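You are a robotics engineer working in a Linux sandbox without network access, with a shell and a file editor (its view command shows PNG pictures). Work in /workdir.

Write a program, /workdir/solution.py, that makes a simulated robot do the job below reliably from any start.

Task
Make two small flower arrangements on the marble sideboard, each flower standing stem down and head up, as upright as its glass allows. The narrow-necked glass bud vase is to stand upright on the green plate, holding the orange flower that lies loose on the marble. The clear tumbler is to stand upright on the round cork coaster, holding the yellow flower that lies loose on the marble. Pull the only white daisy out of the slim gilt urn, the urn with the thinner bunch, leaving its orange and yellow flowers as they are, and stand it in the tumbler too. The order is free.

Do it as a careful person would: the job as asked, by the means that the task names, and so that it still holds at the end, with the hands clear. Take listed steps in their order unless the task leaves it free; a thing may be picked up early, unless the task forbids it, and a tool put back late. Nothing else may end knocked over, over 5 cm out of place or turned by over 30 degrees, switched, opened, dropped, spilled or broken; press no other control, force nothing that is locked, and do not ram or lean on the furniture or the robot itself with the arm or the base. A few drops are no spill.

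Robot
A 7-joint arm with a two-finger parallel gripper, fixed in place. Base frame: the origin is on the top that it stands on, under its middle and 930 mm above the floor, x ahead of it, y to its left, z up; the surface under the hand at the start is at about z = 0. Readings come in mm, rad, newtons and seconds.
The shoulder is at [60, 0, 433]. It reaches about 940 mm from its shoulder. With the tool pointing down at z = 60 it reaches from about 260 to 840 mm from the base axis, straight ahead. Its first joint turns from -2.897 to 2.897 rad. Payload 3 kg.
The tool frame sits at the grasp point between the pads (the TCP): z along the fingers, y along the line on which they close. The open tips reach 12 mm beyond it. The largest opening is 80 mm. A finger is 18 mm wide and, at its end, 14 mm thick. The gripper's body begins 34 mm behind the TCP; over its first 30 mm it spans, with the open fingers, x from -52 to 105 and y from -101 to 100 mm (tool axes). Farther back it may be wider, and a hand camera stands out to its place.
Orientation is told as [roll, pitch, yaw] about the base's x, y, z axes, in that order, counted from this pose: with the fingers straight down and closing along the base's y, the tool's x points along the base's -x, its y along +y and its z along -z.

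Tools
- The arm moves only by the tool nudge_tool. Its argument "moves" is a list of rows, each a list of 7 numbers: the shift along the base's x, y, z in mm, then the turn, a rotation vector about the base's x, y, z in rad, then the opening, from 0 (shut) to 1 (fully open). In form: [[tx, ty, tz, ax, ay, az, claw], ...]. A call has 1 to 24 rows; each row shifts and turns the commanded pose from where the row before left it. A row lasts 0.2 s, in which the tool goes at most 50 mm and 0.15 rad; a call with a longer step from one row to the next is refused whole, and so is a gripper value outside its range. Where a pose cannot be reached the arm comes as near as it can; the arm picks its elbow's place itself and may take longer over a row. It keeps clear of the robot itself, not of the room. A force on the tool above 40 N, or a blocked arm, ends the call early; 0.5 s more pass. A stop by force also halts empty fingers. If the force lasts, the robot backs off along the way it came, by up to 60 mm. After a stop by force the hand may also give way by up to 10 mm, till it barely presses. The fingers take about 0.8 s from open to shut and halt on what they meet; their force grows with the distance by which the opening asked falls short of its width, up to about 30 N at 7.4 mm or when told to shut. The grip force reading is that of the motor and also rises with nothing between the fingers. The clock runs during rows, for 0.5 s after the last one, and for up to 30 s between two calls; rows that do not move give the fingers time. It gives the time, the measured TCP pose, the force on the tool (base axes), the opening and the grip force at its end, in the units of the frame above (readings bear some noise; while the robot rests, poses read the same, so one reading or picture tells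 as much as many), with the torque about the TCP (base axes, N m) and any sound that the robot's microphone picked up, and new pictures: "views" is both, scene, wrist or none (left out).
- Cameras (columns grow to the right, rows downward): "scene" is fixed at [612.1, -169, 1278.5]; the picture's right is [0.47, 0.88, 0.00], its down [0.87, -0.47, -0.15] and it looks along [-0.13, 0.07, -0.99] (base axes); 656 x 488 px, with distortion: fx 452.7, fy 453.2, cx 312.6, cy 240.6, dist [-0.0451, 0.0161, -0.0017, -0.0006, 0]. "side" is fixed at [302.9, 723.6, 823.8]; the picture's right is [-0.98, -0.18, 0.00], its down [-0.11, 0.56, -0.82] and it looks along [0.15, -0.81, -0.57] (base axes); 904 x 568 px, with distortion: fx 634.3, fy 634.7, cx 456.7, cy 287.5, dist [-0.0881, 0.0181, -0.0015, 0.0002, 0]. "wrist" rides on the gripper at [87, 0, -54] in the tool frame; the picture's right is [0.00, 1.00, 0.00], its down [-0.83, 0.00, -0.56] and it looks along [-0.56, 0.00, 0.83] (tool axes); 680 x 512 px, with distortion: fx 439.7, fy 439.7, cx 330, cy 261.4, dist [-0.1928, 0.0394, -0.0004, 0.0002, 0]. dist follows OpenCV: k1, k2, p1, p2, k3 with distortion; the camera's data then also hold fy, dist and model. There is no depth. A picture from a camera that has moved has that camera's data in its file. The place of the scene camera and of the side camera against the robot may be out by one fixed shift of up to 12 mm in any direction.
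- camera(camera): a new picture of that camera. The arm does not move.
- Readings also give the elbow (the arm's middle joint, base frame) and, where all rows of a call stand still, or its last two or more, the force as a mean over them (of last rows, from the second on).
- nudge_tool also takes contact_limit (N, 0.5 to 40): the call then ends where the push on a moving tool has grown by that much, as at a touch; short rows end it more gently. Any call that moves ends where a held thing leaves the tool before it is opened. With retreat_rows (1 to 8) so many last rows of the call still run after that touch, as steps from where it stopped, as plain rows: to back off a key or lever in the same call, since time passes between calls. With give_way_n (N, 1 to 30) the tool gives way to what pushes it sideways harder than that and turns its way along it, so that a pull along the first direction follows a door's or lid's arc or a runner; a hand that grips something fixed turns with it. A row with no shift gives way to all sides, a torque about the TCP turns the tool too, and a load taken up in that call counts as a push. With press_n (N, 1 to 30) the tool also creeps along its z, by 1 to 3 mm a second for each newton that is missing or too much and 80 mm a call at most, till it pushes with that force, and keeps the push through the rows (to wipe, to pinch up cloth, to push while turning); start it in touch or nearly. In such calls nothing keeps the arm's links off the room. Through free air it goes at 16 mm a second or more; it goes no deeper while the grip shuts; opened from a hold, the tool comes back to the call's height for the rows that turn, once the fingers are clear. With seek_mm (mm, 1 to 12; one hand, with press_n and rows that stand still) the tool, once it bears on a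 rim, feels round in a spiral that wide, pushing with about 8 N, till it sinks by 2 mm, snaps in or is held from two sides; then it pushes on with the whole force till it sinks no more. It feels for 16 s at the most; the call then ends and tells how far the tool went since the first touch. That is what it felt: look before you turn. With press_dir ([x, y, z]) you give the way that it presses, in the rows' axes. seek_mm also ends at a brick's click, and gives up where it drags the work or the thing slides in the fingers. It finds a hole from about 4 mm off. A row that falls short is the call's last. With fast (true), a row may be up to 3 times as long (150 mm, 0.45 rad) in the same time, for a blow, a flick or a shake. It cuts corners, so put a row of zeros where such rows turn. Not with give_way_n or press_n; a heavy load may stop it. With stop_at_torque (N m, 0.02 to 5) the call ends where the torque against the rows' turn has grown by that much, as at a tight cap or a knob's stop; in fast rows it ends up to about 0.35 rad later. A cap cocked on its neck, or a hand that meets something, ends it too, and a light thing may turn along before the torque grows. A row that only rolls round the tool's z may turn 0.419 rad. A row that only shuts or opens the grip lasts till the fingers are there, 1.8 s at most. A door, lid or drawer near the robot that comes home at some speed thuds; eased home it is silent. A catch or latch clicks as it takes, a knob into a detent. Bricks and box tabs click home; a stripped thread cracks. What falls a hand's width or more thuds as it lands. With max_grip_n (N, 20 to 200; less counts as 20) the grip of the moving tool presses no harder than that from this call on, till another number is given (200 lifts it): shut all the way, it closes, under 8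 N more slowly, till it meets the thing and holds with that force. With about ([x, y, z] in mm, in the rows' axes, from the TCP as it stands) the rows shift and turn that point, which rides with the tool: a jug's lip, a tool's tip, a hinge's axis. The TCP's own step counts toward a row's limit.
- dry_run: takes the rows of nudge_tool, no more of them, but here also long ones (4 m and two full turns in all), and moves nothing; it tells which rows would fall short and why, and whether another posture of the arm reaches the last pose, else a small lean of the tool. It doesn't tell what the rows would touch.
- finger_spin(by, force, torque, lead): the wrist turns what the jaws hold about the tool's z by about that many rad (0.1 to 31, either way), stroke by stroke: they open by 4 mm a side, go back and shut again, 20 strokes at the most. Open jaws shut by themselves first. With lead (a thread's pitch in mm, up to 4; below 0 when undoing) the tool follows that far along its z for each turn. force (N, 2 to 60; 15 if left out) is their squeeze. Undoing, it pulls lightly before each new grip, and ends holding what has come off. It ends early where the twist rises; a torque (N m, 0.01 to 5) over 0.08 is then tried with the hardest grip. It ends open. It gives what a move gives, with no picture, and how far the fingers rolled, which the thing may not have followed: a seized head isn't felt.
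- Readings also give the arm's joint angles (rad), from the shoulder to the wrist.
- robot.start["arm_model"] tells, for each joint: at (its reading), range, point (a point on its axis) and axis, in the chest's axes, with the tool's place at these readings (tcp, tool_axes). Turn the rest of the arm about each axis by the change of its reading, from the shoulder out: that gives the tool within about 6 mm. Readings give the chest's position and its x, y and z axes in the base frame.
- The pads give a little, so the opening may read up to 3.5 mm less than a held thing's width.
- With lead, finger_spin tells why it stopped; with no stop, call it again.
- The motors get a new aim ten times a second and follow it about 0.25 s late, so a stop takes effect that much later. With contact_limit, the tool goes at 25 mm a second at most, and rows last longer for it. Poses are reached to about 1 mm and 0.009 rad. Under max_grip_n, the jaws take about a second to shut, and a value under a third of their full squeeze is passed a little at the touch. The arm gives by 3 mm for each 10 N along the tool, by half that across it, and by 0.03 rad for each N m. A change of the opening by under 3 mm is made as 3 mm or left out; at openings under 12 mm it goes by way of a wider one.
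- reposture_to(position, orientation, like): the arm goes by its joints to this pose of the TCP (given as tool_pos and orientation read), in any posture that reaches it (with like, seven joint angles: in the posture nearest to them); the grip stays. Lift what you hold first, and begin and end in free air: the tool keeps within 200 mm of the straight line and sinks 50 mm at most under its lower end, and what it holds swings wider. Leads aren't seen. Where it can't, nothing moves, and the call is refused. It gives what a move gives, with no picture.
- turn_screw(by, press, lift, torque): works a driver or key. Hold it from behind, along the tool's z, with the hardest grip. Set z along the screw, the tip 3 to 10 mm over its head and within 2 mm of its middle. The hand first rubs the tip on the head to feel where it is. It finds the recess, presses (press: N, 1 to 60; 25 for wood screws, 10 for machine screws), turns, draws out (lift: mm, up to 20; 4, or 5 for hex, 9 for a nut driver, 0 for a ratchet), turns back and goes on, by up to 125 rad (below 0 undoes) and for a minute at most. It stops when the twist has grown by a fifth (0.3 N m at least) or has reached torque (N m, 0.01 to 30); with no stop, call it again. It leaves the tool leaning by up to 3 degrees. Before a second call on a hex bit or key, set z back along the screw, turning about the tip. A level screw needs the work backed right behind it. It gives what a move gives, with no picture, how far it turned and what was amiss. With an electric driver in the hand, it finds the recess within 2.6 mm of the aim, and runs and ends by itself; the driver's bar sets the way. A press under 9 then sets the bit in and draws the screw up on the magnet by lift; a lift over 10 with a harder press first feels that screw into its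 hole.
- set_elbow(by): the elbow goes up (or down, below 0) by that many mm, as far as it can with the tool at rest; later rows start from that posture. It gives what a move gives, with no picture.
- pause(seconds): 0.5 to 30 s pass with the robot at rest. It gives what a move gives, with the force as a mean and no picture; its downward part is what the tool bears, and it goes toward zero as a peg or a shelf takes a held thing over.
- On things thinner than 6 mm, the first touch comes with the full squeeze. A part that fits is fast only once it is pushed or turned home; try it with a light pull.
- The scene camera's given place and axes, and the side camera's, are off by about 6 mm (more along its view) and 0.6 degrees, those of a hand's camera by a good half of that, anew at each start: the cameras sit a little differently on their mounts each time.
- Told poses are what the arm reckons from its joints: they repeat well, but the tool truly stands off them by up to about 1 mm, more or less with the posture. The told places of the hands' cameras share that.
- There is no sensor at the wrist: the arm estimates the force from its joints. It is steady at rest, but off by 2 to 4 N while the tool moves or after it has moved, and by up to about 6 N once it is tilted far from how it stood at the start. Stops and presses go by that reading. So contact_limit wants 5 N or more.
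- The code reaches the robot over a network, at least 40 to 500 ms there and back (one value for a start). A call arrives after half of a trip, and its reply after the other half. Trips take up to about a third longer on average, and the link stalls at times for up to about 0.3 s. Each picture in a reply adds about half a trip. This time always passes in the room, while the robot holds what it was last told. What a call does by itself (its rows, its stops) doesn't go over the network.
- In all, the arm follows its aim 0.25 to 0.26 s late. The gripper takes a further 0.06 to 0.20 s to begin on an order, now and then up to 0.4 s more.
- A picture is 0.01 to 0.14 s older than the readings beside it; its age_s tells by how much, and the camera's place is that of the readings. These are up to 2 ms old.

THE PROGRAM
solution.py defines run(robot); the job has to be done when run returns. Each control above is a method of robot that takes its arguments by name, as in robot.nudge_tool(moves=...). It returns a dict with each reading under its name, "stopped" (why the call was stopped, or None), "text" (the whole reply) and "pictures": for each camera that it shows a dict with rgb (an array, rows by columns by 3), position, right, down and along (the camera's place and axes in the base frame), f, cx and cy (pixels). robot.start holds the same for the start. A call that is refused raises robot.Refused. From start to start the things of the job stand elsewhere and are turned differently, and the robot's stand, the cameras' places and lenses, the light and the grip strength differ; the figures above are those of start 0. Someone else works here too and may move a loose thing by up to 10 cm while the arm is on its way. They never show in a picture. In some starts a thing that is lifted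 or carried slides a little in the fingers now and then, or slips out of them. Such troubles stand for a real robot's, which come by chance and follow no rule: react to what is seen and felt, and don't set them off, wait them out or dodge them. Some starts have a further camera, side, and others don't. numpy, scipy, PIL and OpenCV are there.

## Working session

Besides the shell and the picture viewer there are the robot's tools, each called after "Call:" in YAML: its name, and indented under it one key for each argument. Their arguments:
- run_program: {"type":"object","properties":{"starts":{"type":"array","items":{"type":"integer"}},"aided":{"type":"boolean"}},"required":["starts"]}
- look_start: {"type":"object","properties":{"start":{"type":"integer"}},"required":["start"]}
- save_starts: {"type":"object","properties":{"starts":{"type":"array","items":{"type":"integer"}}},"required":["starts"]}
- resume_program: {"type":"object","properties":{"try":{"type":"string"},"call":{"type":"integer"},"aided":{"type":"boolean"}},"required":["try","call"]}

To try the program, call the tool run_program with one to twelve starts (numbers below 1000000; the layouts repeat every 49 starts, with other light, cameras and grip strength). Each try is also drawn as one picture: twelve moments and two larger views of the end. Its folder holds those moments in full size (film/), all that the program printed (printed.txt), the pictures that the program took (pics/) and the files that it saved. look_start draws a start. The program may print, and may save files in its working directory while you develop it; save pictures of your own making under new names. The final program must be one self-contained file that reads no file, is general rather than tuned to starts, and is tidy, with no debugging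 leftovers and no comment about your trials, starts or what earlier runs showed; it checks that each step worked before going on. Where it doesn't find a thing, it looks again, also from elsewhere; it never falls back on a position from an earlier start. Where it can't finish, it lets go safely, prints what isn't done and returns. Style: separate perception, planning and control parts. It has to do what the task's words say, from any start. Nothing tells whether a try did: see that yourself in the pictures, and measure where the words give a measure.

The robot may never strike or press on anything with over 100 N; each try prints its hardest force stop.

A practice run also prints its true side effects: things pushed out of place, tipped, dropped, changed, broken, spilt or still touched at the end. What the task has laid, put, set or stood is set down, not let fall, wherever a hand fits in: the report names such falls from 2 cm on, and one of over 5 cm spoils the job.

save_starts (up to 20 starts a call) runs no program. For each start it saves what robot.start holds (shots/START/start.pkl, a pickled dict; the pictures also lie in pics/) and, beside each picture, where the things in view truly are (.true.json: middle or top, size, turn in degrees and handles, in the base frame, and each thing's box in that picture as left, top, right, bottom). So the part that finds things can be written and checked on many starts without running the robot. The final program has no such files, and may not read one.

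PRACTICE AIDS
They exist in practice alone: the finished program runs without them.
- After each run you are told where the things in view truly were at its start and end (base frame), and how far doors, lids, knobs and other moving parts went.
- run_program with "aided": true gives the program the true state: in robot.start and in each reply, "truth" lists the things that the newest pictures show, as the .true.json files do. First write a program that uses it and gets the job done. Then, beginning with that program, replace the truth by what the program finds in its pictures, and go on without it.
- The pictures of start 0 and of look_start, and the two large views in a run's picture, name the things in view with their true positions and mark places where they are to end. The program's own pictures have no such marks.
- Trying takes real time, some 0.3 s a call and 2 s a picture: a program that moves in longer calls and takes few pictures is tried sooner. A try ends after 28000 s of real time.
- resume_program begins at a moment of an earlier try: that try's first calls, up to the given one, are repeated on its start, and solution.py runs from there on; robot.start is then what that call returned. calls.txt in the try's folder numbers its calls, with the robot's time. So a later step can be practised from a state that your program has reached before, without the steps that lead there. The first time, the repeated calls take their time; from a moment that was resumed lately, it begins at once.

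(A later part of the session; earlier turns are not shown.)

```bash
cd /workdir && cat src/36_moves.py src/40_control.py
```

```text
# =============================================================================
# Planning: where to look from
# =============================================================================

CAMERA_AT, CAMERA_ALONG = np.array([86.7, 0.0, -53.7]), unit([-0.562, 0.0, 0.827])
AROUND = np.radians(np.arange(0, 360, 15))
SIGHT_PAST_FINGERS, SIGHT_PAST_BLOOM = 0.12, 0.33    # how far above the picture's middle to aim


def camera_pose(eye, along, right, raised=SIGHT_PAST_FINGERS):
    """The tool pose that puts the wrist camera at a point, sighting along a direction."""
    sideways = np.array([0.0, 1.0, 0.0])
    axes = tool_axes(along, right) @ tool_axes(turn(sideways, raised) @ CAMERA_ALONG, sideways).T
    return make_pose(axes, eye - axes @ CAMERA_AT)


def lookout_poses():
    """Poses high and close to the robot's own axis, from which it sees all that it can reach."""
    return [camera_pose(heading(azimuth) * 270 + UP * 800, leaning(azimuth, 0.42), heading(azimuth), 0.15)
            for azimuth in (-0.8, 0.0, 0.8)]


def look_options(layout, target, distance, hand, tilts, ignore=(), unlike=(), raised=SIGHT_PAST_FINGERS):
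    """Poses from which the wrist camera sees a target with bare marble behind it.

    Sights like those of some earlier views are avoided; things to ignore may be in the way of the sight.
    """
    room, sight_room = room_of(layout), room_of(layout, [*ignore, PLATE, COASTER])
    options = []
    for tilt, tilt_cost in tilts:
        for azimuth in AROUND[::2] if tilt else AROUND[:1]:
            along = leaning(azimuth, tilt)
            eye, ground = target - along * distance, target + along * target[2] / np.cos(tilt)
            line = np.linspace(eye, ground, 30)
            gap = min(sight_room.distance(line).min(), stand_distance(line).min() + 20)
            cost = tilt_cost + 3 * np.clip(1 - gap / 60, 0, 2) ** 2 + 3 * (not layout.marble.holds(ground, 30))
            cost += sum(8 * max(1 - angle_between(along, target - view.eye) / 0.7, 0) for view in unlike)
            for roll in AROUND[::3]:
                right = turn(along, roll) @ heading(azimuth + np.pi / 2)
                pose = camera_pose(eye, along, right, raised)
                same_roll = sum(0.5 * (1 + right @ view.axes[:, 0]) for view in unlike[-2:])
                options.append(Manoeuvre([Leg(pose, room, hand)], cost + same_roll + 0.3 * (1 + pose[2, 2])))
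    return options


# =============================================================================
# Planning: moving a glass
# =============================================================================

APPROACH_OPENING = {VASE: 64.0, TUMBLER: 36.0}
SPINS = np.radians([0, 25, -25, 50, -50, 80, -80, 110, -110, 145, -145])


def glass_grips(glass, foot):
    """Tool poses, with costs, that hold the vase by its neck or the tumbler by its wall.

    The hand tilts so that its camera keeps looking down on the rim.
    """
    for azimuth in AROUND:
        for tilt in np.radians([0, 15, 25, 35, 45, 55] + [68, 80] * (glass is VASE)):
            axes = tool_axes(leaning(azimuth, tilt), heading(azimuth - np.pi / 2))
            cost = 1.2 * (tilt - 0.2) ** 2
            if glass is VASE:
                yield make_pose(axes, foot + UP * (glass.height - 20) - axes[:, 2] * PAD_MIDDLE), cost
                continue
            for outward in (axes[:, 1], -axes[:, 1]):
                on_wall = turn(np.cross(UP, outward), TUMBLER_TAPER) @ axes
                wall = foot + outward * (glass.radius - 1.8) + UP * (glass.height - 12)
                yield make_pose(on_wall, wall - on_wall[:, 2] * PAD_MIDDLE), cost


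def glass_approach(glass, grip):
    """The two poses by which the open hand comes to a grip, and leaves it."""
    if glass is VASE:
        return shifted(grip, -grip[:3, 2] * 50 + UP * 20), shifted(grip, -grip[:3, 2] * 25)
    return shifted(grip, -grip[:3, 2] * 30 + UP * 40), shifted(grip, UP * 30)


def glass_picks(layout, glass, goal):
    """Legs: before the glass, just before it, at it, lifted."""
    foot, room = layout.places[glass], room_of(layout, [glass])
    whole_room, open_hand = room_of(layout), Hand(APPROACH_OPENING[glass])
    options = []
    for grip, cost in glass_grips(glass, foot):
        far, near = glass_approach(glass, grip)
        full_hand = Hand(20.0, glass_load(glass, foot, grip), near_top=True)
        at_goal = min(0.15 * spin ** 2 + stretch_cost(greatest_bend(carried(grip, foot, goal, spin))) for spin in SPINS)
        legs = [Leg(far, whole_room, open_hand), Leg(near, room, open_hand), Leg(grip, room, open_hand),
                Leg(shifted(grip, UP * 20), room, full_hand)]
        options.append(Manoeuvre(legs, cost + at_goal / 2))
    return options


def carried(pose, foot, place, spin):
    """The tool's pose once the foot of the glass that it holds is at a place, spun about the upright."""
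    return shifted(turned_about(pose, about_z(spin), foot), place - foot)


def glass_carries(layout, glass, pose, foot, goal):
    """Ways to carry a held glass upright to a goal, no higher than need be.

    The last four legs: over the goal, set down, and two by which the open hand leaves.
    """
    load = glass_load(glass, foot, pose)
    carrying, setting, leaving = Hand(20.0, load, near_top=True), Hand(20.0), Hand(APPROACH_OPENING[glass])
    room, low_room = room_of(layout, [glass]), room_of(layout, [glass, PLATE, COASTER])
    across = unit(np.cross(goal - foot, UP))
    options = []
    for spin in SPINS:
        down = carried(pose, foot, goal, spin)
        far, near = glass_approach(glass, down)
        ending = [Leg(down, room, setting), Leg(near, room, leaving), Leg(far, room, leaving)]
        if not np.isfinite(least_cost(Manoeuvre(ending))):
            continue
        for height in (40.0, 80.0, 125.0, 185.0):
            for detour in (0, 70, -70, 140, -140):
                start, end = at_height(foot, height), at_height(goal, height)
                middle = (start + end) / 2 + across * detour
                route = [start, (start + middle) / 2, middle, (middle + end) / 2, end]
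                legs = [Leg(carried(pose, foot, place, spin * k / 4), low_room, carrying) for k, place in enumerate(route)]
                cost = 0.15 * spin ** 2 + (height - 40) / 25 + abs(detour) / 150 + 5 * (not layout.marble.holds(middle, 60))
                options.append(Manoeuvre([Leg(pose, low_room, setting)] + legs + ending, cost))
    return options


def plan_glass_pick(layout, glass, goal, now):
    """The pick from which a glass can best be carried to a goal."""
    def carry(pick):
        lifted_foot = layout.places[glass] + pick.poses[3][:3, 3] - pick.poses[2][:3, 3]
        return cheapest(glass_carries(layout, glass, pick.poses[3], lifted_foot, goal), pick.last_joints, stay=True)
    return best_with_sequel(ranked(glass_picks(layout, glass, goal), now, 16), carry)


# =============================================================================
# Planning: moving a flower
# =============================================================================

STEM_OPENING, HEAD_OPENING = 32.0, 64.0
DAISY_HOLD_IN_URN = 218.0

# How far from the tumbler's axis a stem stands at the floor and at the rim. A flower stays up only
# with its tip near the wall that it rests on, and the daisy only with its bend turned inward.
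TUMBLER_STANCE = {YELLOW: (27.5, 34.3), DAISY: (19.5, 34.3)}
SPLAY = 0.1     # extra lean on the way down, which keeps two heads apart


@dataclass
class Stance:
    """A flower as it is to stand, and the way from its glass's axis to the wall that it rests on."""
    flower: Flower
    out: np.ndarray
    cost: float = 0.0


def stem_grip(flower, distance, axes):
    return make_pose(axes, flower.at(distance) - axes[:, 2] * PAD_MIDDLE)


def stem_picks(layout, flower):
    """Picks of a flower that lies, or leans in a glass, with the camera on the side of its head.

    Legs: before the stem, at it, and two by which the flower comes free.
    """
    glass, stem = layout.holder_of(flower), flower.upper_axis
    room, hand = room_of(layout, [flower.kind]), Hand(STEM_OPENING, near_top=glass is None)
    square = tool_axes(-np.cross(stem, np.cross(UP, stem)), np.cross(stem, UP))
    rolls = np.radians([0, 12, -12, 24, -24]) if glass is None else wrap(AROUND)
    options = []
    for pitch in np.radians([0, 10, -10, 20]):
        for roll in rolls:
            for nearer in (0.0, 10.0):
                axes = turn(stem, roll) @ turn(square[:, 1], -pitch) @ square
                grip = stem_grip(flower, flower.kind.hold - nearer, axes)
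                full = Hand(5.0, flower_load(flower.in_frame(grip)), near_top=True)
                if glass is None:
                    half_way, free = UP * 35, UP * 70
                else:
                    half_way = flower.axis * (glass.height - glass.floor - 12) / flower.axis[2] + UP * 3
                    free = half_way + UP * 45
                legs = [Leg(shifted(grip, -axes[:, 2] * 70), room, hand), Leg(grip, room, hand),
                        Leg(shifted(grip, half_way), room, hand), Leg(shifted(grip, free), room, full)]
                cost = 12 * pitch ** 2 + (8 if glass is None else 1) * roll ** 2 + nearer / 10
                options.append(Manoeuvre(legs, cost))
    return options


def urn_picks(layout, daisy):
    """Picks of the daisy's stem from over the middle of the bunch, with the camera on top.

    Legs: before the stem, at it, drawn out of the holder, above the bunch.
    """
    room, hand = room_of(layout, [DAISY]), Hand(STEM_OPENING)
    options = []
    for aside in np.radians([0, 8, -8, 16, -16, 25, -25]):
        azimuth = bearing(daisy.frame[:3, 0]) + aside
        for pitch in np.radians([30, 34, 38, 42]):
            along = leaning(azimuth, np.pi / 2 - pitch)
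            grip = stem_grip(daisy, DAISY_HOLD_IN_URN, tool_axes(along, np.cross(along, daisy.upper_axis)))
            lifts = [HOLDER_TOP - HOLDER_FLOOR + 15, BUNCH_TOP - HOLDER_FLOOR + 25]
            poses = [shifted(grip, -heading(azimuth) * 35 + UP * 14), grip] + [shifted(grip, UP * lift) for lift in lifts]
            options.append(Manoeuvre([Leg(pose, room, hand) for pose in poses], 3 * aside ** 2 + 6 * (pitch - np.radians(30))))
    return options


def stances(layout, held):
    """The ways in which a held flower may stand in its glass; the first one leans away from the hand."""
    kind, glass = held.kind, GLASS_FOR[held.kind]
    floor = layout.places[glass] + UP * glass.floor
    if glass is VASE:
        return [Stance(Flower.pointing(kind, floor, UP, heading(azimuth)), np.zeros(3)) for azimuth in AROUND]
    others = [f for f in layout.flowers.values() if f.kind is not kind and layout.holder_of(f) is glass]
    at_floor, at_rim = TUMBLER_STANCE[kind]
    fingers = 0.0 if kind.bend else bearing(held.frame[2, :2])
    found = []
    for azimuth in AROUND:
        out = heading(azimuth)
        axis = unit(out * (at_rim - at_floor) + UP * (glass.height - glass.floor - 2))
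        crowding = sum(1.5 * (np.pi - angle_between(out, at_height(f.at(f.kind.knee) - floor, 0))) ** 2 for f in others)
        for spin in [np.pi] if kind.bend else AROUND[::3]:
            flower = Flower.pointing(kind, floor + out * at_floor, axis, heading(azimuth + spin - fingers))
            found.append(Stance(flower, out, crowding + (0 if others else 1.2 * (1 - np.cos(spin)))))
    return found


def insertion(layout, held, stance, rooms=None):
    """Legs: the tip above the glass, low in it, at its place, and two by which the open hand leaves."""
    kind, glass, flower, out = held.kind, GLASS_FOR[held.kind], stance.flower, stance.out
    room, open_room = rooms or insertion_rooms(layout, kind)
    down = flower.frame @ np.linalg.inv(held.frame)
    rim = flower.at(glass.height - glass.floor)
    low = shifted(turned_about(down, turn(np.cross(UP, out), SPLAY), rim), UP * 14 - out * 6)
    back = -unit(at_height(down[:3, 2], 0))
    full, upper = Hand(5.0, flower_load(held), True), Hand(5.0, flower_load(held, kind.hold))
    legs = [Leg(shifted(low, UP * (glass.height - glass.floor + 10)), open_room, full), Leg(low, open_room, full),
            Leg(down, room, upper), Leg(shifted(down, back * 55), room, Hand(STEM_OPENING)),
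            Leg(shifted(down, back * 75 + UP * 130), room, Hand(HEAD_OPENING))]
    return Manoeuvre(legs, stance.cost, stance)


def insertion_rooms(layout, kind):
    return room_of(layout, [kind]), room_of(layout, [kind, GLASS_FOR[kind], PLATE, COASTER])


def plan_insertion(layout, held, now):
    rooms = insertion_rooms(layout, held.kind)
    return cheapest([insertion(layout, held, stance, rooms) for stance in stances(layout, held)], now)


# =============================================================================
# Control: the robot's calls
# =============================================================================

TOUCH_FORCE, BUMP_FORCE = 6.0, 9.0


class Setback(Exception):
    """A step did not go as planned."""


class Arm:
    """Moves the tool and keeps the newest readings."""

    def __init__(self, robot):
        self.robot = robot
        self.reading = robot.start
        self.asked_opening = FULL_OPENING

    @property
    def pose(self):
        axes = Rotation.from_euler('xyz', self.reading['orientation']).as_matrix() @ TOOL_DOWN
        return make_pose(axes, self.reading['tool_pos'])

    @property
    def joints(self):
        return np.array(self.reading['joint angles'], float)

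    @property
    def opening(self):
        return float(self.reading['opening'])

    def send(self, steps, **limits):
        """Runs steps (shift and turn) as rows, and tells why they stopped early, if they did."""
        rows = [[float(v) for v in step] + [self.asked_opening / FULL_OPENING] for step in steps]
        for first in range(0, len(rows), 24):
            self.reading = self.robot.nudge_tool(moves=rows[first:first + 24], views='none', **limits)
            if self.reading['stopped']:
                return self.reading['stopped']
        return None

    def glide(self, poses, step=25.0, contact=None):
        """Moves straight from pose to pose; with contact, a push of so many newtons ends the move."""
        steps, before = [], self.pose
        for goal in poses:
            for pose in poses_between(before, goal, step, step / 250):
                steps.append([*(pose[:3, 3] - before[:3, 3]), *rotvec(pose[:3, :3] @ before[:3, :3].T)])
                before = pose
        return self.send(steps, **({} if contact is None else {'contact_limit': contact}))

    def move(self, poses, step=25.0, contact=None):
        """Like glide, where nothing should end the move early."""
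        stop = self.glide(poses, step, contact)
        if stop:
            raise Setback(f'a move ended early ({stop})')

    def touch(self, pose):
        """Moves towards a pose till something is met, and tells how far short of it that was."""
        stop = self.glide([pose], 2.5, TOUCH_FORCE)
        return norm(pose[:3, 3] - self.pose[:3, 3]) if stop else None

    def set_opening(self, opening):
        if opening != self.asked_opening:
            self.asked_opening = opening
            self.send(np.zeros((3, 6)))

    def hop(self, joints):
        pose = tool_pose(joints)
        angles = Rotation.from_matrix(pose[:3, :3] @ TOOL_DOWN).as_euler('xyz')
        try:
            self.reading = self.robot.reposture_to(position=pose[:3, 3].tolist(), orientation=angles.tolist(),
                                                   like=joints.tolist())
        except self.robot.Refused:
            return self.glide([tool_pose(q) for q in np.linspace(self.joints, joints, 7)[1:]], 40.0)
        return self.reading['stopped']

    def travel(self, way):
        for joints in short_hops(way):
            stop = self.hop(joints)
            if stop:
                raise Setback(f'a move ended early ({stop})')

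    def picture(self, camera):
        return self.robot.camera(camera=camera)['pictures'][camera]
```

```bash
cd /workdir && cat x/job0.py lg.py dev.py mont.py truelay.py summ2.py
```

```text
import pickle,time
np.set_printoptions(precision=1,suppress=True,linewidth=200)
NAMES={'bud vase':VASE,'tumbler':TUMBLER,'side plate':PLATE,'coaster':COASTER}
def things_of(r):
    t=r['truth']
    return t['things'] if isinstance(t,dict) else t
class Job:
    def __init__(s,robot):
        s.robot=robot; s.arm=Arm(robot); s.log=[]; s.true={}; s.spares=None; s.held=None; s.load=NO_LOAD; s.held_thing=None
        s.note(things_of(robot.start))
        d=s.true['silk daisy']; a=np.radians(d['yaw']-180 if d['yaw']>0 else d['yaw']+180); a=np.round(a/(np.pi/4))*np.pi/4
        s.F=F=make_pose(turn(UP,a),[*d['centre'][:2],0]); tb=lambda p:to_base(F,p); out=F[:3,1]
        s.layout=L=Layout(Marble(out,tb([0,-300,0])@out,tb([0,392,0])@out))
        L.urns={SLIM_URN:tb([38,-28,0]),FULL_URN:tb([884,88,0])}
        L.flowers[DAISY]=Flower.pointing(DAISY,tb([25,-20,184]),unit(F[:3,:3]@[-.013,.01,1]),F[:3,:3]@heading(np.radians(142)))
        s.spares={YELLOW:dict(centre=tb([122,219,13])),ORANGE:dict(centre=tb([242,219,13]))}; s.done=set()
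        s.note(things_of(robot.start))
    def note(s,things):
        sp=[t for t in things if t['name']=='spare silk marigold']
        for t in things:
            if t['name'] in NAMES and ('centre' in t if NAMES[t['name']] in SUPPORT else True) or (t['name']=='silk daisy' and (s.spares is not None or np.hypot(*t['centre'][:2])<450) and t['size'][2]>265 and t['size'][0]==51):
                s.change(t['name'],t)
        if s.spares:
            for t in sp:
                k=s.held_thing if (s.held_thing in s.spares and norm(np.array(t['centre'])-s.arm.pose[:3,3])<75) else min([k for k in s.spares if k is not s.held_thing or len(sp)==2],key=lambda k:norm(np.array(t['centre'])-s.spares[k]['centre']))
                s.spares[k]=t; s.change(k.name,t)
    def change(s,name,t):
        old=s.true.get(name); s.true[name]=t
        c=lambda t:np.array(t.get('centre',t.get('top')))
        mine=s.held_thing is not None and (NAMES.get(name) is s.held_thing or name==s.held_thing.name or (name=='silk daisy' and s.held_thing is DAISY))
        if mine: print(f'      in hand {name}: {to_local(s.arm.pose,c(t))} tilt {t.get("tilt")} at {c(t)}')
        elif old is not None and (level_gap(c(old),c(t))>2.5 or abs(c(old)[2]-c(t)[2])>4.5): print(f'      CHANGED {name}: {c(old)} -> {c(t)} tilt {t.get("tilt")} yaw {old["yaw"]} -> {t["yaw"]}')
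    def shot(s,label,camera='wrist'):
        r=s.robot.camera(camera=camera); p=r['pictures'][camera]; a=s.arm.reading
        print(f"[{label}] t {a['time_s']:.0f} pos {s.arm.pose[:3,3]} open {a['opening']} Fz {a['ft_force'][2]}")
        s.note(things_of(r))
        s.log.append(dict(label=label,camera=camera,position=list(p['position']),pose=s.arm.pose,opening=s.arm.opening,true=dict(s.true),F=s.F,held=None if s.held is None else s.held.frame))
        return View(p)
    def refresh(s):
        L=s.layout
        for n,k in NAMES.items():
            t=s.true[n]; c=np.array(t.get('centre',t.get('top')),float)
            L.places[k]=at_height(c,0 if k not in SUPPORT else L.ground(c))
            if t.get('tilt',0)>30: print('TOPPLED',n); raise StopIteration
        for k,t in s.spares.items():
            if t.get('tilt',0)>70 and k is not s.held_thing:
                ax=unit(heading(np.radians(t['yaw']-90))*224+UP*20)
                L.flowers[k]=Flower.pointing(k,at_height(np.array(t['centre'])-ax*114.5,2.5),ax,-UP)
    def hand(s): return Hand(max(s.arm.asked_opening,5),s.load)
    def go_to(s,m):
        if m is None: raise Setback('no plan')
        room=room_of(s.layout,[s.held_thing])
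        way=find_way(s.arm.joints,m.joints,room,s.hand(),s.layout.marble if s.held_thing else None)
        if way is None: raise Setback('no way')
        s.arm.travel(way)
        d=np.abs(s.arm.joints-m.joints).max()
        if d>0.15: print('   posture off',round(d,2))
    def look(s,label,target,distance,tilts,ignore=(),unlike=()):
        s.go_to(cheapest(look_options(s.layout,target,distance,s.hand(),tilts,ignore,unlike),s.arm.joints))
        return s.shot(label)
    def survey(s):
        room=room_of(s.layout)
        for k,pose in enumerate(lookout_poses()):
            s.go_to(cheapest([Manoeuvre([Leg(pose,room,s.hand())])],s.arm.joints))
            s.shot(f'lookout{k}')
            if k==0: s.shot(f'scene{k}','scene')
        s.refresh()
    def move_glass(s,glass):
        L,arm=s.layout,s.arm; sup=SUPPORT[glass]; g=glass.name
        goal=L.places[sup]+UP*sup.floor; foot=L.places[glass]
        pick=plan_glass_pick(L,glass,goal,arm.joints)
        arm.set_opening(APPROACH_OPENING[glass]); s.go_to(pick)
        for k in (0,1):
            arm.move([pick.poses[k]],15); s.shot(f'{g} approach{k}'); s.refresh()
            if level_gap(L.places[glass],foot)>6: raise Setback('glass moved')
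        arm.move([pick.poses[2]],5,BUMP_FORCE)
        arm.set_opening(0); s.held_thing=glass; grip=arm.pose; s.shot(f'{g} shut')
        if arm.opening<3: raise Setback('missed')
        arm.move([pick.poses[3]],8); s.shot(f'{g} lifted')
        for attempt in range(3):
            pose=arm.pose; f=to_base(pose,to_local(grip,foot))
            carry=cheapest(glass_carries(L,glass,pose,f,goal),arm.joints,stay=True)
            if carry is None: raise Setback('no carry')
            arm.move(carry.poses[1:-3],20); s.shot(f'{g} over'); s.refresh()
            new=L.places[sup]+UP*sup.floor
            if level_gap(new,goal)<4: break
            goal=new
        down=carry.poses[-3]
        short=arm.touch(shifted(down,-UP*6)); print('   touch',short); s.shot(f'{g} down')
        s.held_thing=None; arm.set_opening(APPROACH_OPENING[glass])
        arm.move(carry.poses[-2:],10); s.shot(f'{g} left'); s.refresh()
    def measure_glass(s,glass):
        views=[]
        for k in range(2):
            views.append(s.look(f'{glass.name} look{k}',s.layout.places[glass]+UP*glass.height,250 if len(s.done)==0 or glass is VASE else 330,[(0.3,0),(0.55,0.3),(0.8,1)],[glass,SWAY],views))
        s.refresh()
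    def move_flower(s,kind):
        L,arm=s.layout,s.arm; glass=GLASS_FOR[kind]; n=kind.name
        arm.set_opening(STEM_OPENING); s.measure_glass(glass)
        f=L.flowers[kind]; views=[]
        if kind is DAISY:
            for k,tilts in enumerate(([(0.3,0),(0.55,0.3)],[(1.0,0),(0.8,0.5)])): views.append(s.look(f'{n} look{k}',f.head,230,tilts,[kind,SLIM_URN],views))
        else: s.look(f'{n} look',f.at(125),330,[(0,0),(0.3,0.2),(0.6,1)],[kind])
        s.refresh(); f=L.flowers[kind]
        pick=cheapest(urn_picks(L,f) if kind is DAISY else stem_picks(L,f),arm.joints)
        s.go_to(pick); s.shot(f'{n} approach'); s.refresh()
        if norm(L.flowers[kind].tip-f.tip)>4: raise Setback('flower moved')
        arm.move([pick.poses[1]],5,BUMP_FORCE); s.shot(f'{n} at')
        arm.set_opening(0); s.held_thing=kind; s.held=held0=f.in_frame(arm.pose); s.load=flower_load(s.held); s.shot(f'{n} shut')
        name='silk daisy' if kind is DAISY else n
        cen=lambda: to_local(arm.pose,s.true[name]['centre'])-[0,0,3]
        c0=cen()
        def update():
            c=cen(); ang=np.arctan2(c[0],c[2])-np.arctan2(c0[0],c0[2]); ds=norm(c[[0,2]])-norm(c0[[0,2]])
            h=held0.moved(make_pose(np.eye(3),-held0.upper_axis*ds)); M=turned_about(np.eye(4),turn([0,1,0],wrap(ang)),np.array([0,0,3.]))
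            print(f'      slide {ds:.1f} turn {np.degrees(wrap(ang)):.1f}')
            if abs(ds)>1.5 or abs(wrap(ang))>0.025: s.held=h.moved(M)
        arm.move(pick.poses[2:3],6); arm.move(pick.poses[3:],15); s.shot(f'{n} lifted'); update()
        L.places.pop(SWAY,None) if glass is TUMBLER else 0
        ins=plan_insertion(L,s.held,arm.joints) or (L.places.pop(SWAY,None) is not None and plan_insertion(L,s.held,arm.joints)) or None; s.go_to(ins); s.shot(f'{n} above'); update(); s.refresh()
        ins=insertion(L,s.held,ins.note)
        arm.move(ins.poses[:2],5,BUMP_FORCE); s.shot(f'{n} low'); update()
        ins=insertion(L,s.held,ins.note)
        arm.move([shifted(ins.poses[2],UP*4)],4,BUMP_FORCE)
        short=arm.touch(shifted(ins.poses[2],-UP*6)); print('   touch',short); s.shot(f'{n} down'); update()
        arm.set_opening(STEM_OPENING); s.held_thing=s.held=None; s.load=NO_LOAD; L.flowers[kind]=ins.note.flower
        arm.move(ins.poses[3:4],8); s.shot(f'{n} left'); print('   STANCE',n,s.true[name]['tilt'])
        arm.set_opening(HEAD_OPENING); arm.move(ins.poses[4:],15)
        s.done.add(kind)
        if glass is TUMBLER: L.places[SWAY]=L.places[glass]
        views=[]
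        for k in range(2): views.append(s.look(f'{n} check{k}',L.places[glass]+UP*150,390,[(0.8,0),(0.6,0.5),(1.0,0.5)],[glass,SWAY,*GLASS_FOR],views))
        print('   STANCE',{k:s.true[k]['tilt'] for k in ('silk daisy','yellow flower','orange flower')})
        if max(s.true[k]['tilt'] for k in ('silk daisy','yellow flower'))<20: L.places.pop(SWAY,None)
    def run(s):
        s.survey()
        steps=[(s.move_glass,VASE),(s.move_glass,TUMBLER),(s.move_flower,YELLOW),(s.move_flower,DAISY),(s.move_flower,ORANGE)]
        for step,what in steps:
            for attempt in range(3):
                try: step(what); break
                except Setback as e:
                    print('SETBACK',what.name,e,'|',s.arm.reading['text'][-300:]); was=s.held_thing
                    s.shot('setback'); s.shot('setback scene','scene'); s.held_thing=s.held=None; s.load=NO_LOAD
                    s.arm.set_opening(40); s.arm.glide([shifted(s.arm.pose,UP*70)],10,9); s.survey()
                    if was in GLASS_FOR: break
        s.survey()
        print('END',{k:s.true[k]['tilt'] for k in ('silk daisy','yellow flower','orange flower')})
def run(robot):
    j=Job(robot)
    try: j.run()
    except StopIteration: pass
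    finally: pickle.dump(j.log,open('log.pkl','wb'))
import pickle,glob,json,numpy as np,cv2,os
def read(run):
    """log entries of a run with their picture files"""
    log=pickle.load(open(f'{run}/log.pkl','rb'))
    files=[f for f in sorted(glob.glob(f'{run}/pics/*.png'),key=lambda f:int(os.path.basename(f).split('_')[0])) if not os.path.basename(f).startswith('000')]
    assert len(files)>=len(log),(run,len(files),len(log))
    for e,f in zip(log,files):
        e['file']=f; assert e['camera'] in f
    return log
def pick(run,*labels):
    L=read(run); return [e for l in labels for e in L if e['label']==l]
if __name__=='__main__':
    import sys
    from mont import mont
    out,cols,scale=sys.argv[1],int(sys.argv[2]),float(sys.argv[3]); runs=[a for a in sys.argv[4:] if a.startswith('runs/')]; labels=[a for a in sys.argv[4:] if not a.startswith('runs/')]
    es=[e for r in runs for e in pick(r,*labels)]
    mont([e['file'] for e in es],cols,out,scale,[e['file'].split('/')[1][4:]+' '+e['label'] for e in es])
import json,cv2,numpy as np
def load(path,View):
    d=json.load(open(path[:-4]+'.json')); d['rgb']=cv2.imread(path)[:,:,::-1]; return View(d)
def crop(path,x0,y0,x1,y1,s,grid=20,gamma=1):
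    im=cv2.imread(path)[y0:y1,x0:x1]
    im=(255*(im/255.)**gamma).astype(np.uint8)
    im=cv2.resize(im,None,fx=s,fy=s,interpolation=cv2.INTER_CUBIC)
    for x in range((x0//grid+1)*grid,x1,grid):
        X=int((x-x0+.5)*s);cv2.line(im,(X,0),(X,8),(255,0,255),1);cv2.putText(im,str(x),(X-12,20),0,.35,(255,0,255))
    for y in range((y0//grid+1)*grid,y1,grid):
        Y=int((y-y0+.5)*s);cv2.line(im,(0,Y),(8,Y),(255,0,255),1);cv2.putText(im,str(y),(10,Y+4),0,.35,(255,0,255))
    return im
import sys,cv2,numpy as np
def mont(files,cols,out,scale=1.0,labels=None):
    ims=[cv2.imread(f) if isinstance(f,str) else f for f in files]
    ims=[cv2.resize(i,None,fx=scale,fy=scale,interpolation=cv2.INTER_AREA if scale<1 else cv2.INTER_CUBIC) for i in ims]
    h=max(i.shape[0] for i in ims);w=max(i.shape[1] for i in ims)
    rows=(len(ims)+cols-1)//cols
    M=np.zeros((rows*h,cols*w,3),np.uint8)
    for k,i in enumerate(ims):
        r,c=divmod(k,cols);M[r*h:r*h+i.shape[0],c*w:c*w+i.shape[1]]=i
        if labels: cv2.putText(M,str(labels[k]),(c*w+5,r*h+18),0,0.6,(255,0,255),2)
    cv2.imwrite(out,M)
if __name__=='__main__':
    mont(sys.argv[4:],int(sys.argv[2]),sys.argv[1],float(sys.argv[3]),[f.split('/')[-1][:-4] if 'shots' not in f else f.split('/')[1] for f in sys.argv[4:]])
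from summ2 import truth
import numpy as np
def true_layout(B,i=None,things=None):
    th=list(truth(i).values()) if things is None else things
    d=[t for t in th if t['name']=='silk daisy' and np.hypot(*t['centre'][:2])<450][0]
    a=np.radians(d['yaw']-180 if d['yaw']>0 else d['yaw']+180); a=np.round(a/(np.pi/4))*np.pi/4
    F=B.make_pose(B.turn(B.UP,a),[*d['centre'][:2],0]); tb=lambda p:B.to_base(F,p)
    out=F[:3,1]; L=B.Layout(B.Marble(out,tb([0,-300,0])@out,tb([0,392,0])@out))
    L.urns={B.SLIM_URN:tb([38,-28,0]),B.FULL_URN:tb([884,88,0])}
    for t in th:
        for n,k in (('bud vase',B.VASE),('tumbler',B.TUMBLER),('side plate',B.PLATE),('coaster',B.COASTER)):
            if t['name']==n: L.places[k]=B.at_height(t.get('centre',t.get('top')),0)
    ax=B.unit(F[:3,:3]@[0,224,20])
    L.flowers={B.YELLOW:B.Flower.pointing(B.YELLOW,tb([122,105,2.5]),ax,-B.UP),B.ORANGE:B.Flower.pointing(B.ORANGE,tb([242,105,2.5]),ax,-B.UP)}
    tip=tb([25,-20,184]);L.flowers[B.DAISY]=B.Flower.pointing(B.DAISY,tip,B.unit(F[:3,:3]@[-.013,.01,1]),F[:3,:3]@B.heading(np.radians(142)))
    return L,F
import pickle,json,glob,os,numpy as np
def truth(i):
    th={}
    for f in glob.glob(f'shots/{i}/pics/*.true.json'):
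        for t in json.load(open(f))['things']:
            th[(t['name'],tuple(t.get('centre',t.get('top'))))]=t
    return th
if __name__=='__main__':
  for i in sorted(int(x) for x in os.listdir('shots')):
    s=pickle.load(open(f'shots/{i}/start.pkl','rb'))
    th=truth(i)
    d=[t for k,t in th.items() if k[0]=='silk daisy'][0]
    a=np.radians(d['yaw']-180 if d['yaw']>0 else d['yaw']+180)
    R=np.array([[np.cos(a),-np.sin(a)],[np.sin(a),np.cos(a)]])
    o=np.array(d['centre'][:2])
    f=lambda p:np.round(R.T@(np.array(p[:2])-o)).astype(int).tolist()
    g=lambda n:[(f(k[1]),int(np.hypot(*k[1][:2]))) for k,t in th.items() if k[0]==n and ('centre' in t or n in('coaster','side plate'))]
    print(i,int(np.degrees(a)),'base',f([0,0]),'V',*g('bud vase'),'T',*g('tumbler'),'C',*g('coaster'),'P',*g('side plate'),'F',*sorted(x[0] for x in g('spare silk marigold')),len(s['pictures']), set(k[0] for k in th)-{'bud vase','tumbler','coaster','side plate','spare silk marigold','silk daisy','silk marigold'}, f(s['pictures']['scene']['position']),f(s['tool_pos']))
```

```bash
cd /workdir && python3 lg.py v/a.png 2 1.0 runs/017_start1 lookout0 lookout1 lookout2 scene0 && ls runs/017_start1/pics | head -80 | tr '\n' ' '; cat runs/017_start1/pics/001*.json
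```

```text
000_scene.json 000_scene.png 000_side.json 000_side.png 000_wrist.json 000_wrist.png 008_wrist.json 008_wrist.png 009_scene.json 009_scene.png 011_wrist.json 011_wrist.png 018_wrist.json 018_wrist.png 026_wrist.json 026_wrist.png 028_wrist.json 028_wrist.png 031_wrist.json 031_wrist.png 034_wrist.json 034_wrist.png 036_wrist.json 036_wrist.png 039_wrist.json 039_wrist.png 042_wrist.json 042_wrist.png 051_wrist.json 051_wrist.png 053_wrist.json 053_wrist.png 057_wrist.json 057_wrist.png 059_wrist.json 059_wrist.png 062_wrist.json 062_wrist.png 064_wrist.json 064_wrist.png 068_wrist.json 068_wrist.png 075_wrist.json 075_wrist.png 079_wrist.json 079_wrist.png 083_wrist.json 083_wrist.png 089_wrist.json 089_wrist.png 092_wrist.json 092_wrist.png 094_wrist.json 094_wrist.png 097_wrist.json 097_wrist.png 106_wrist.json 106_wrist.png 109_wrist.json 109_wrist.png 112_wrist.json 112_wrist.png 116_wrist.json 116_wrist.png 122_wrist.json 122_wrist.png 125_wrist.json 125_wrist.png 129_wrist.json 129_wrist.png 131_wrist.json 131_wrist.png 135_wrist.json 135_wrist.png 138_wrist.json 138_wrist.png 144_wrist.json 144_wrist.png 146_wrist.json 146_wrist.png cat: 'runs/017_start1/pics/001*.json': No such file or directory
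```

View /workdir/v/a.png

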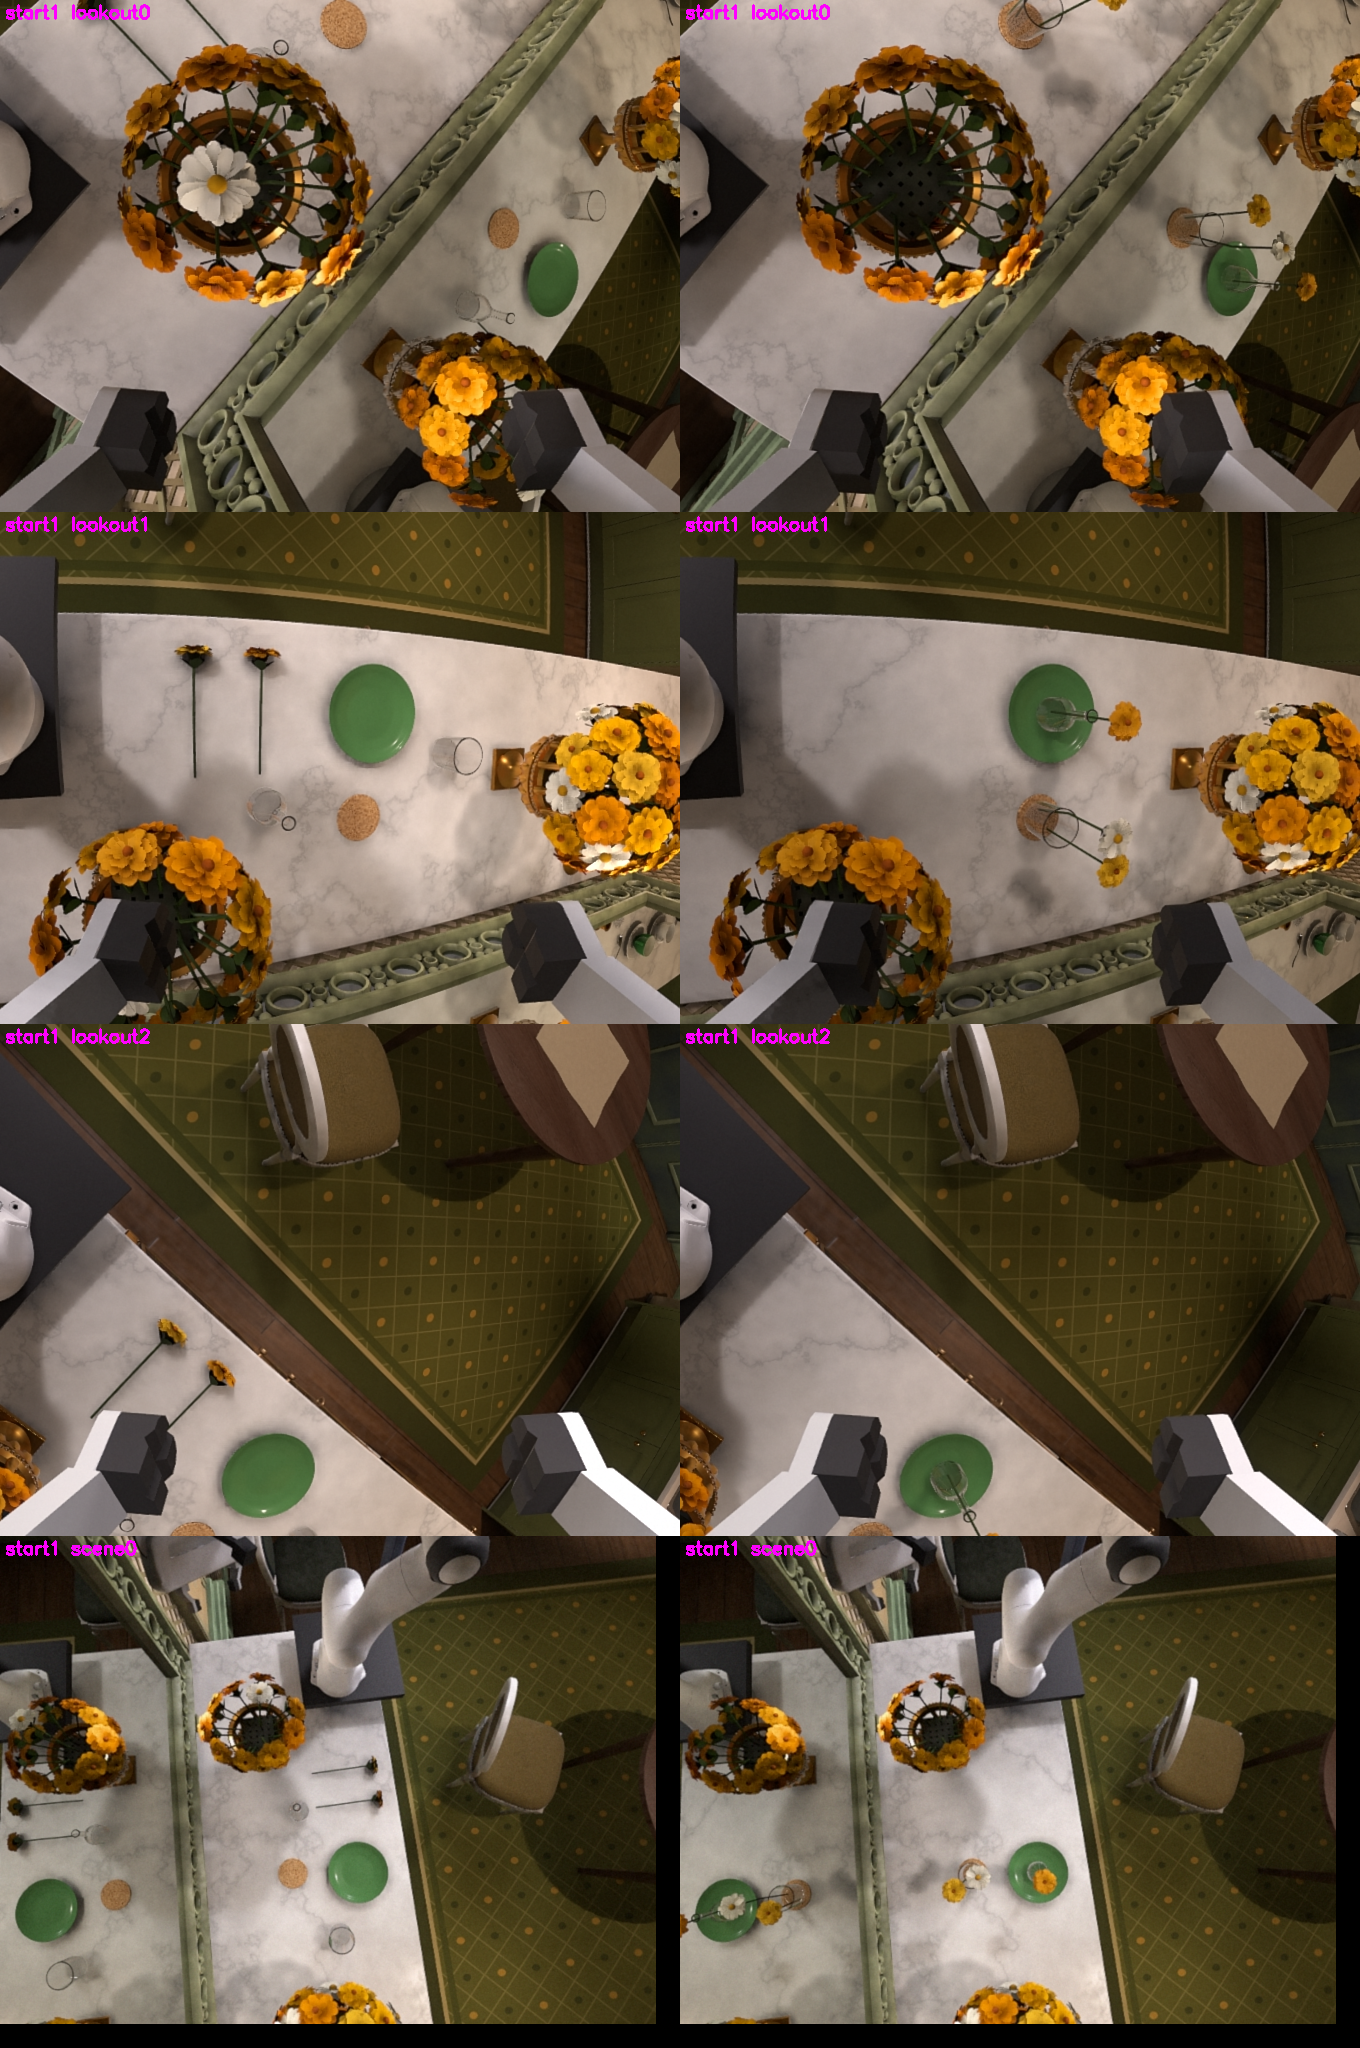

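```bash
cd /workdir && python3 lg.py v/a.png 4 0.7 runs/017_start2 "bud vase approach0" "bud vase approach1" "bud vase shut" "bud vase over" "bud vase left" "bud vase look0" "bud vase look1" "tumbler approach0" "tumbler shut" "tumbler over" "tumbler left" "tumbler look0" "tumbler look1"
```

```text
(no output)
```

View /workdir/v/a.png

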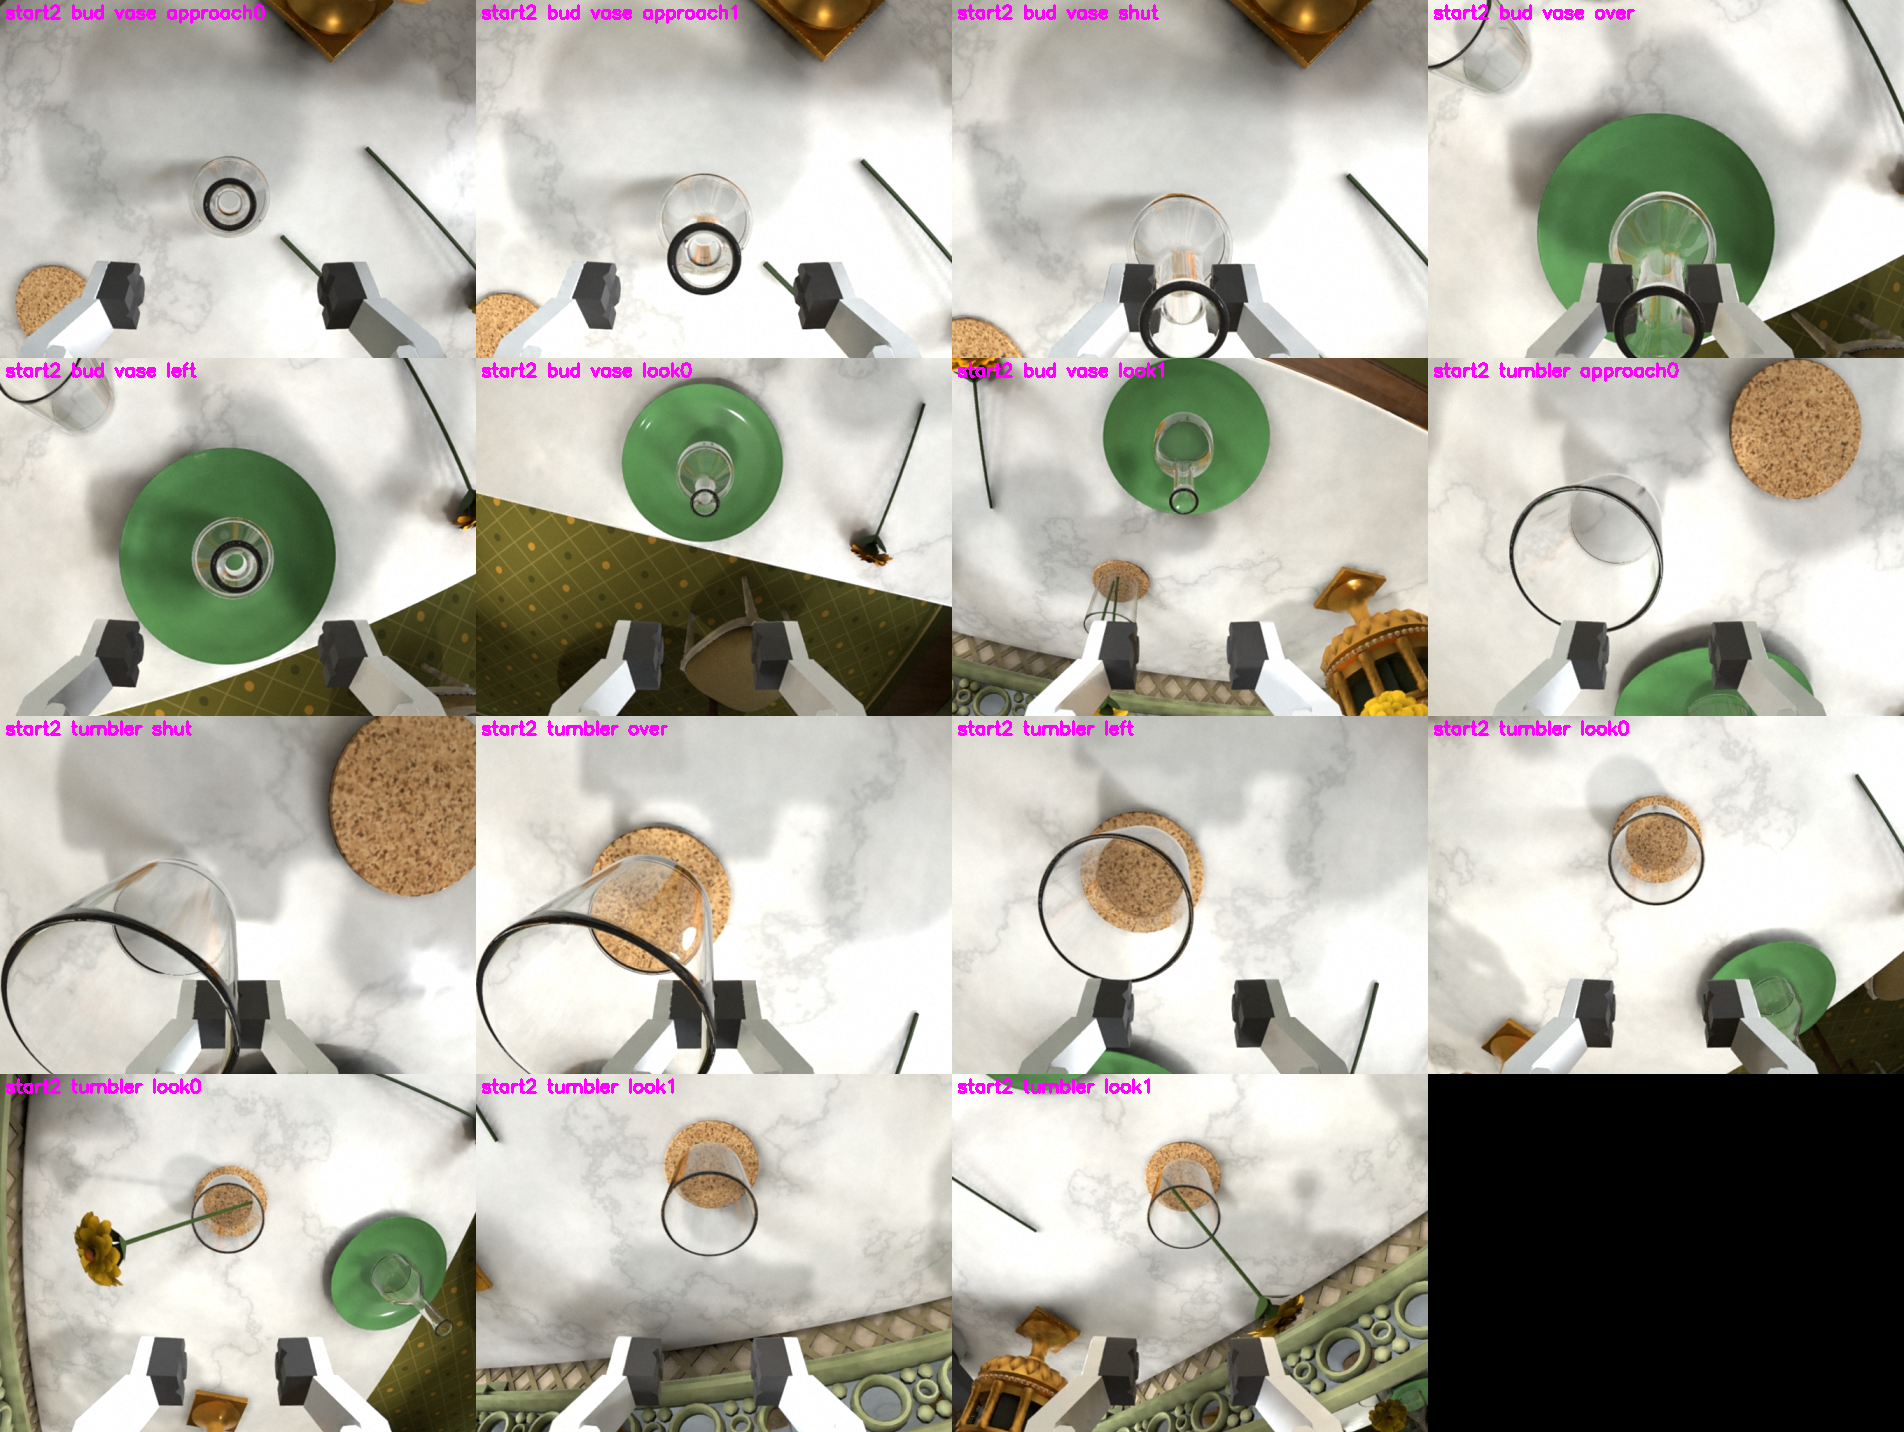

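```bash
cd /workdir && python3 lg.py v/a.png 4 0.7 runs/017_start1 "yellow flower look" "yellow flower approach" "yellow flower at" "yellow flower shut" "yellow flower lifted" "yellow flower above" "yellow flower down" "yellow flower left" "white daisy look0" "white daisy look1" "white daisy approach" "white daisy shut" "white daisy lifted" "white daisy above" "white daisy left" "white daisy check0" "white daisy check1" "orange flower above" "orange flower left" "orange flower check0"
```

```text
(no output)
```

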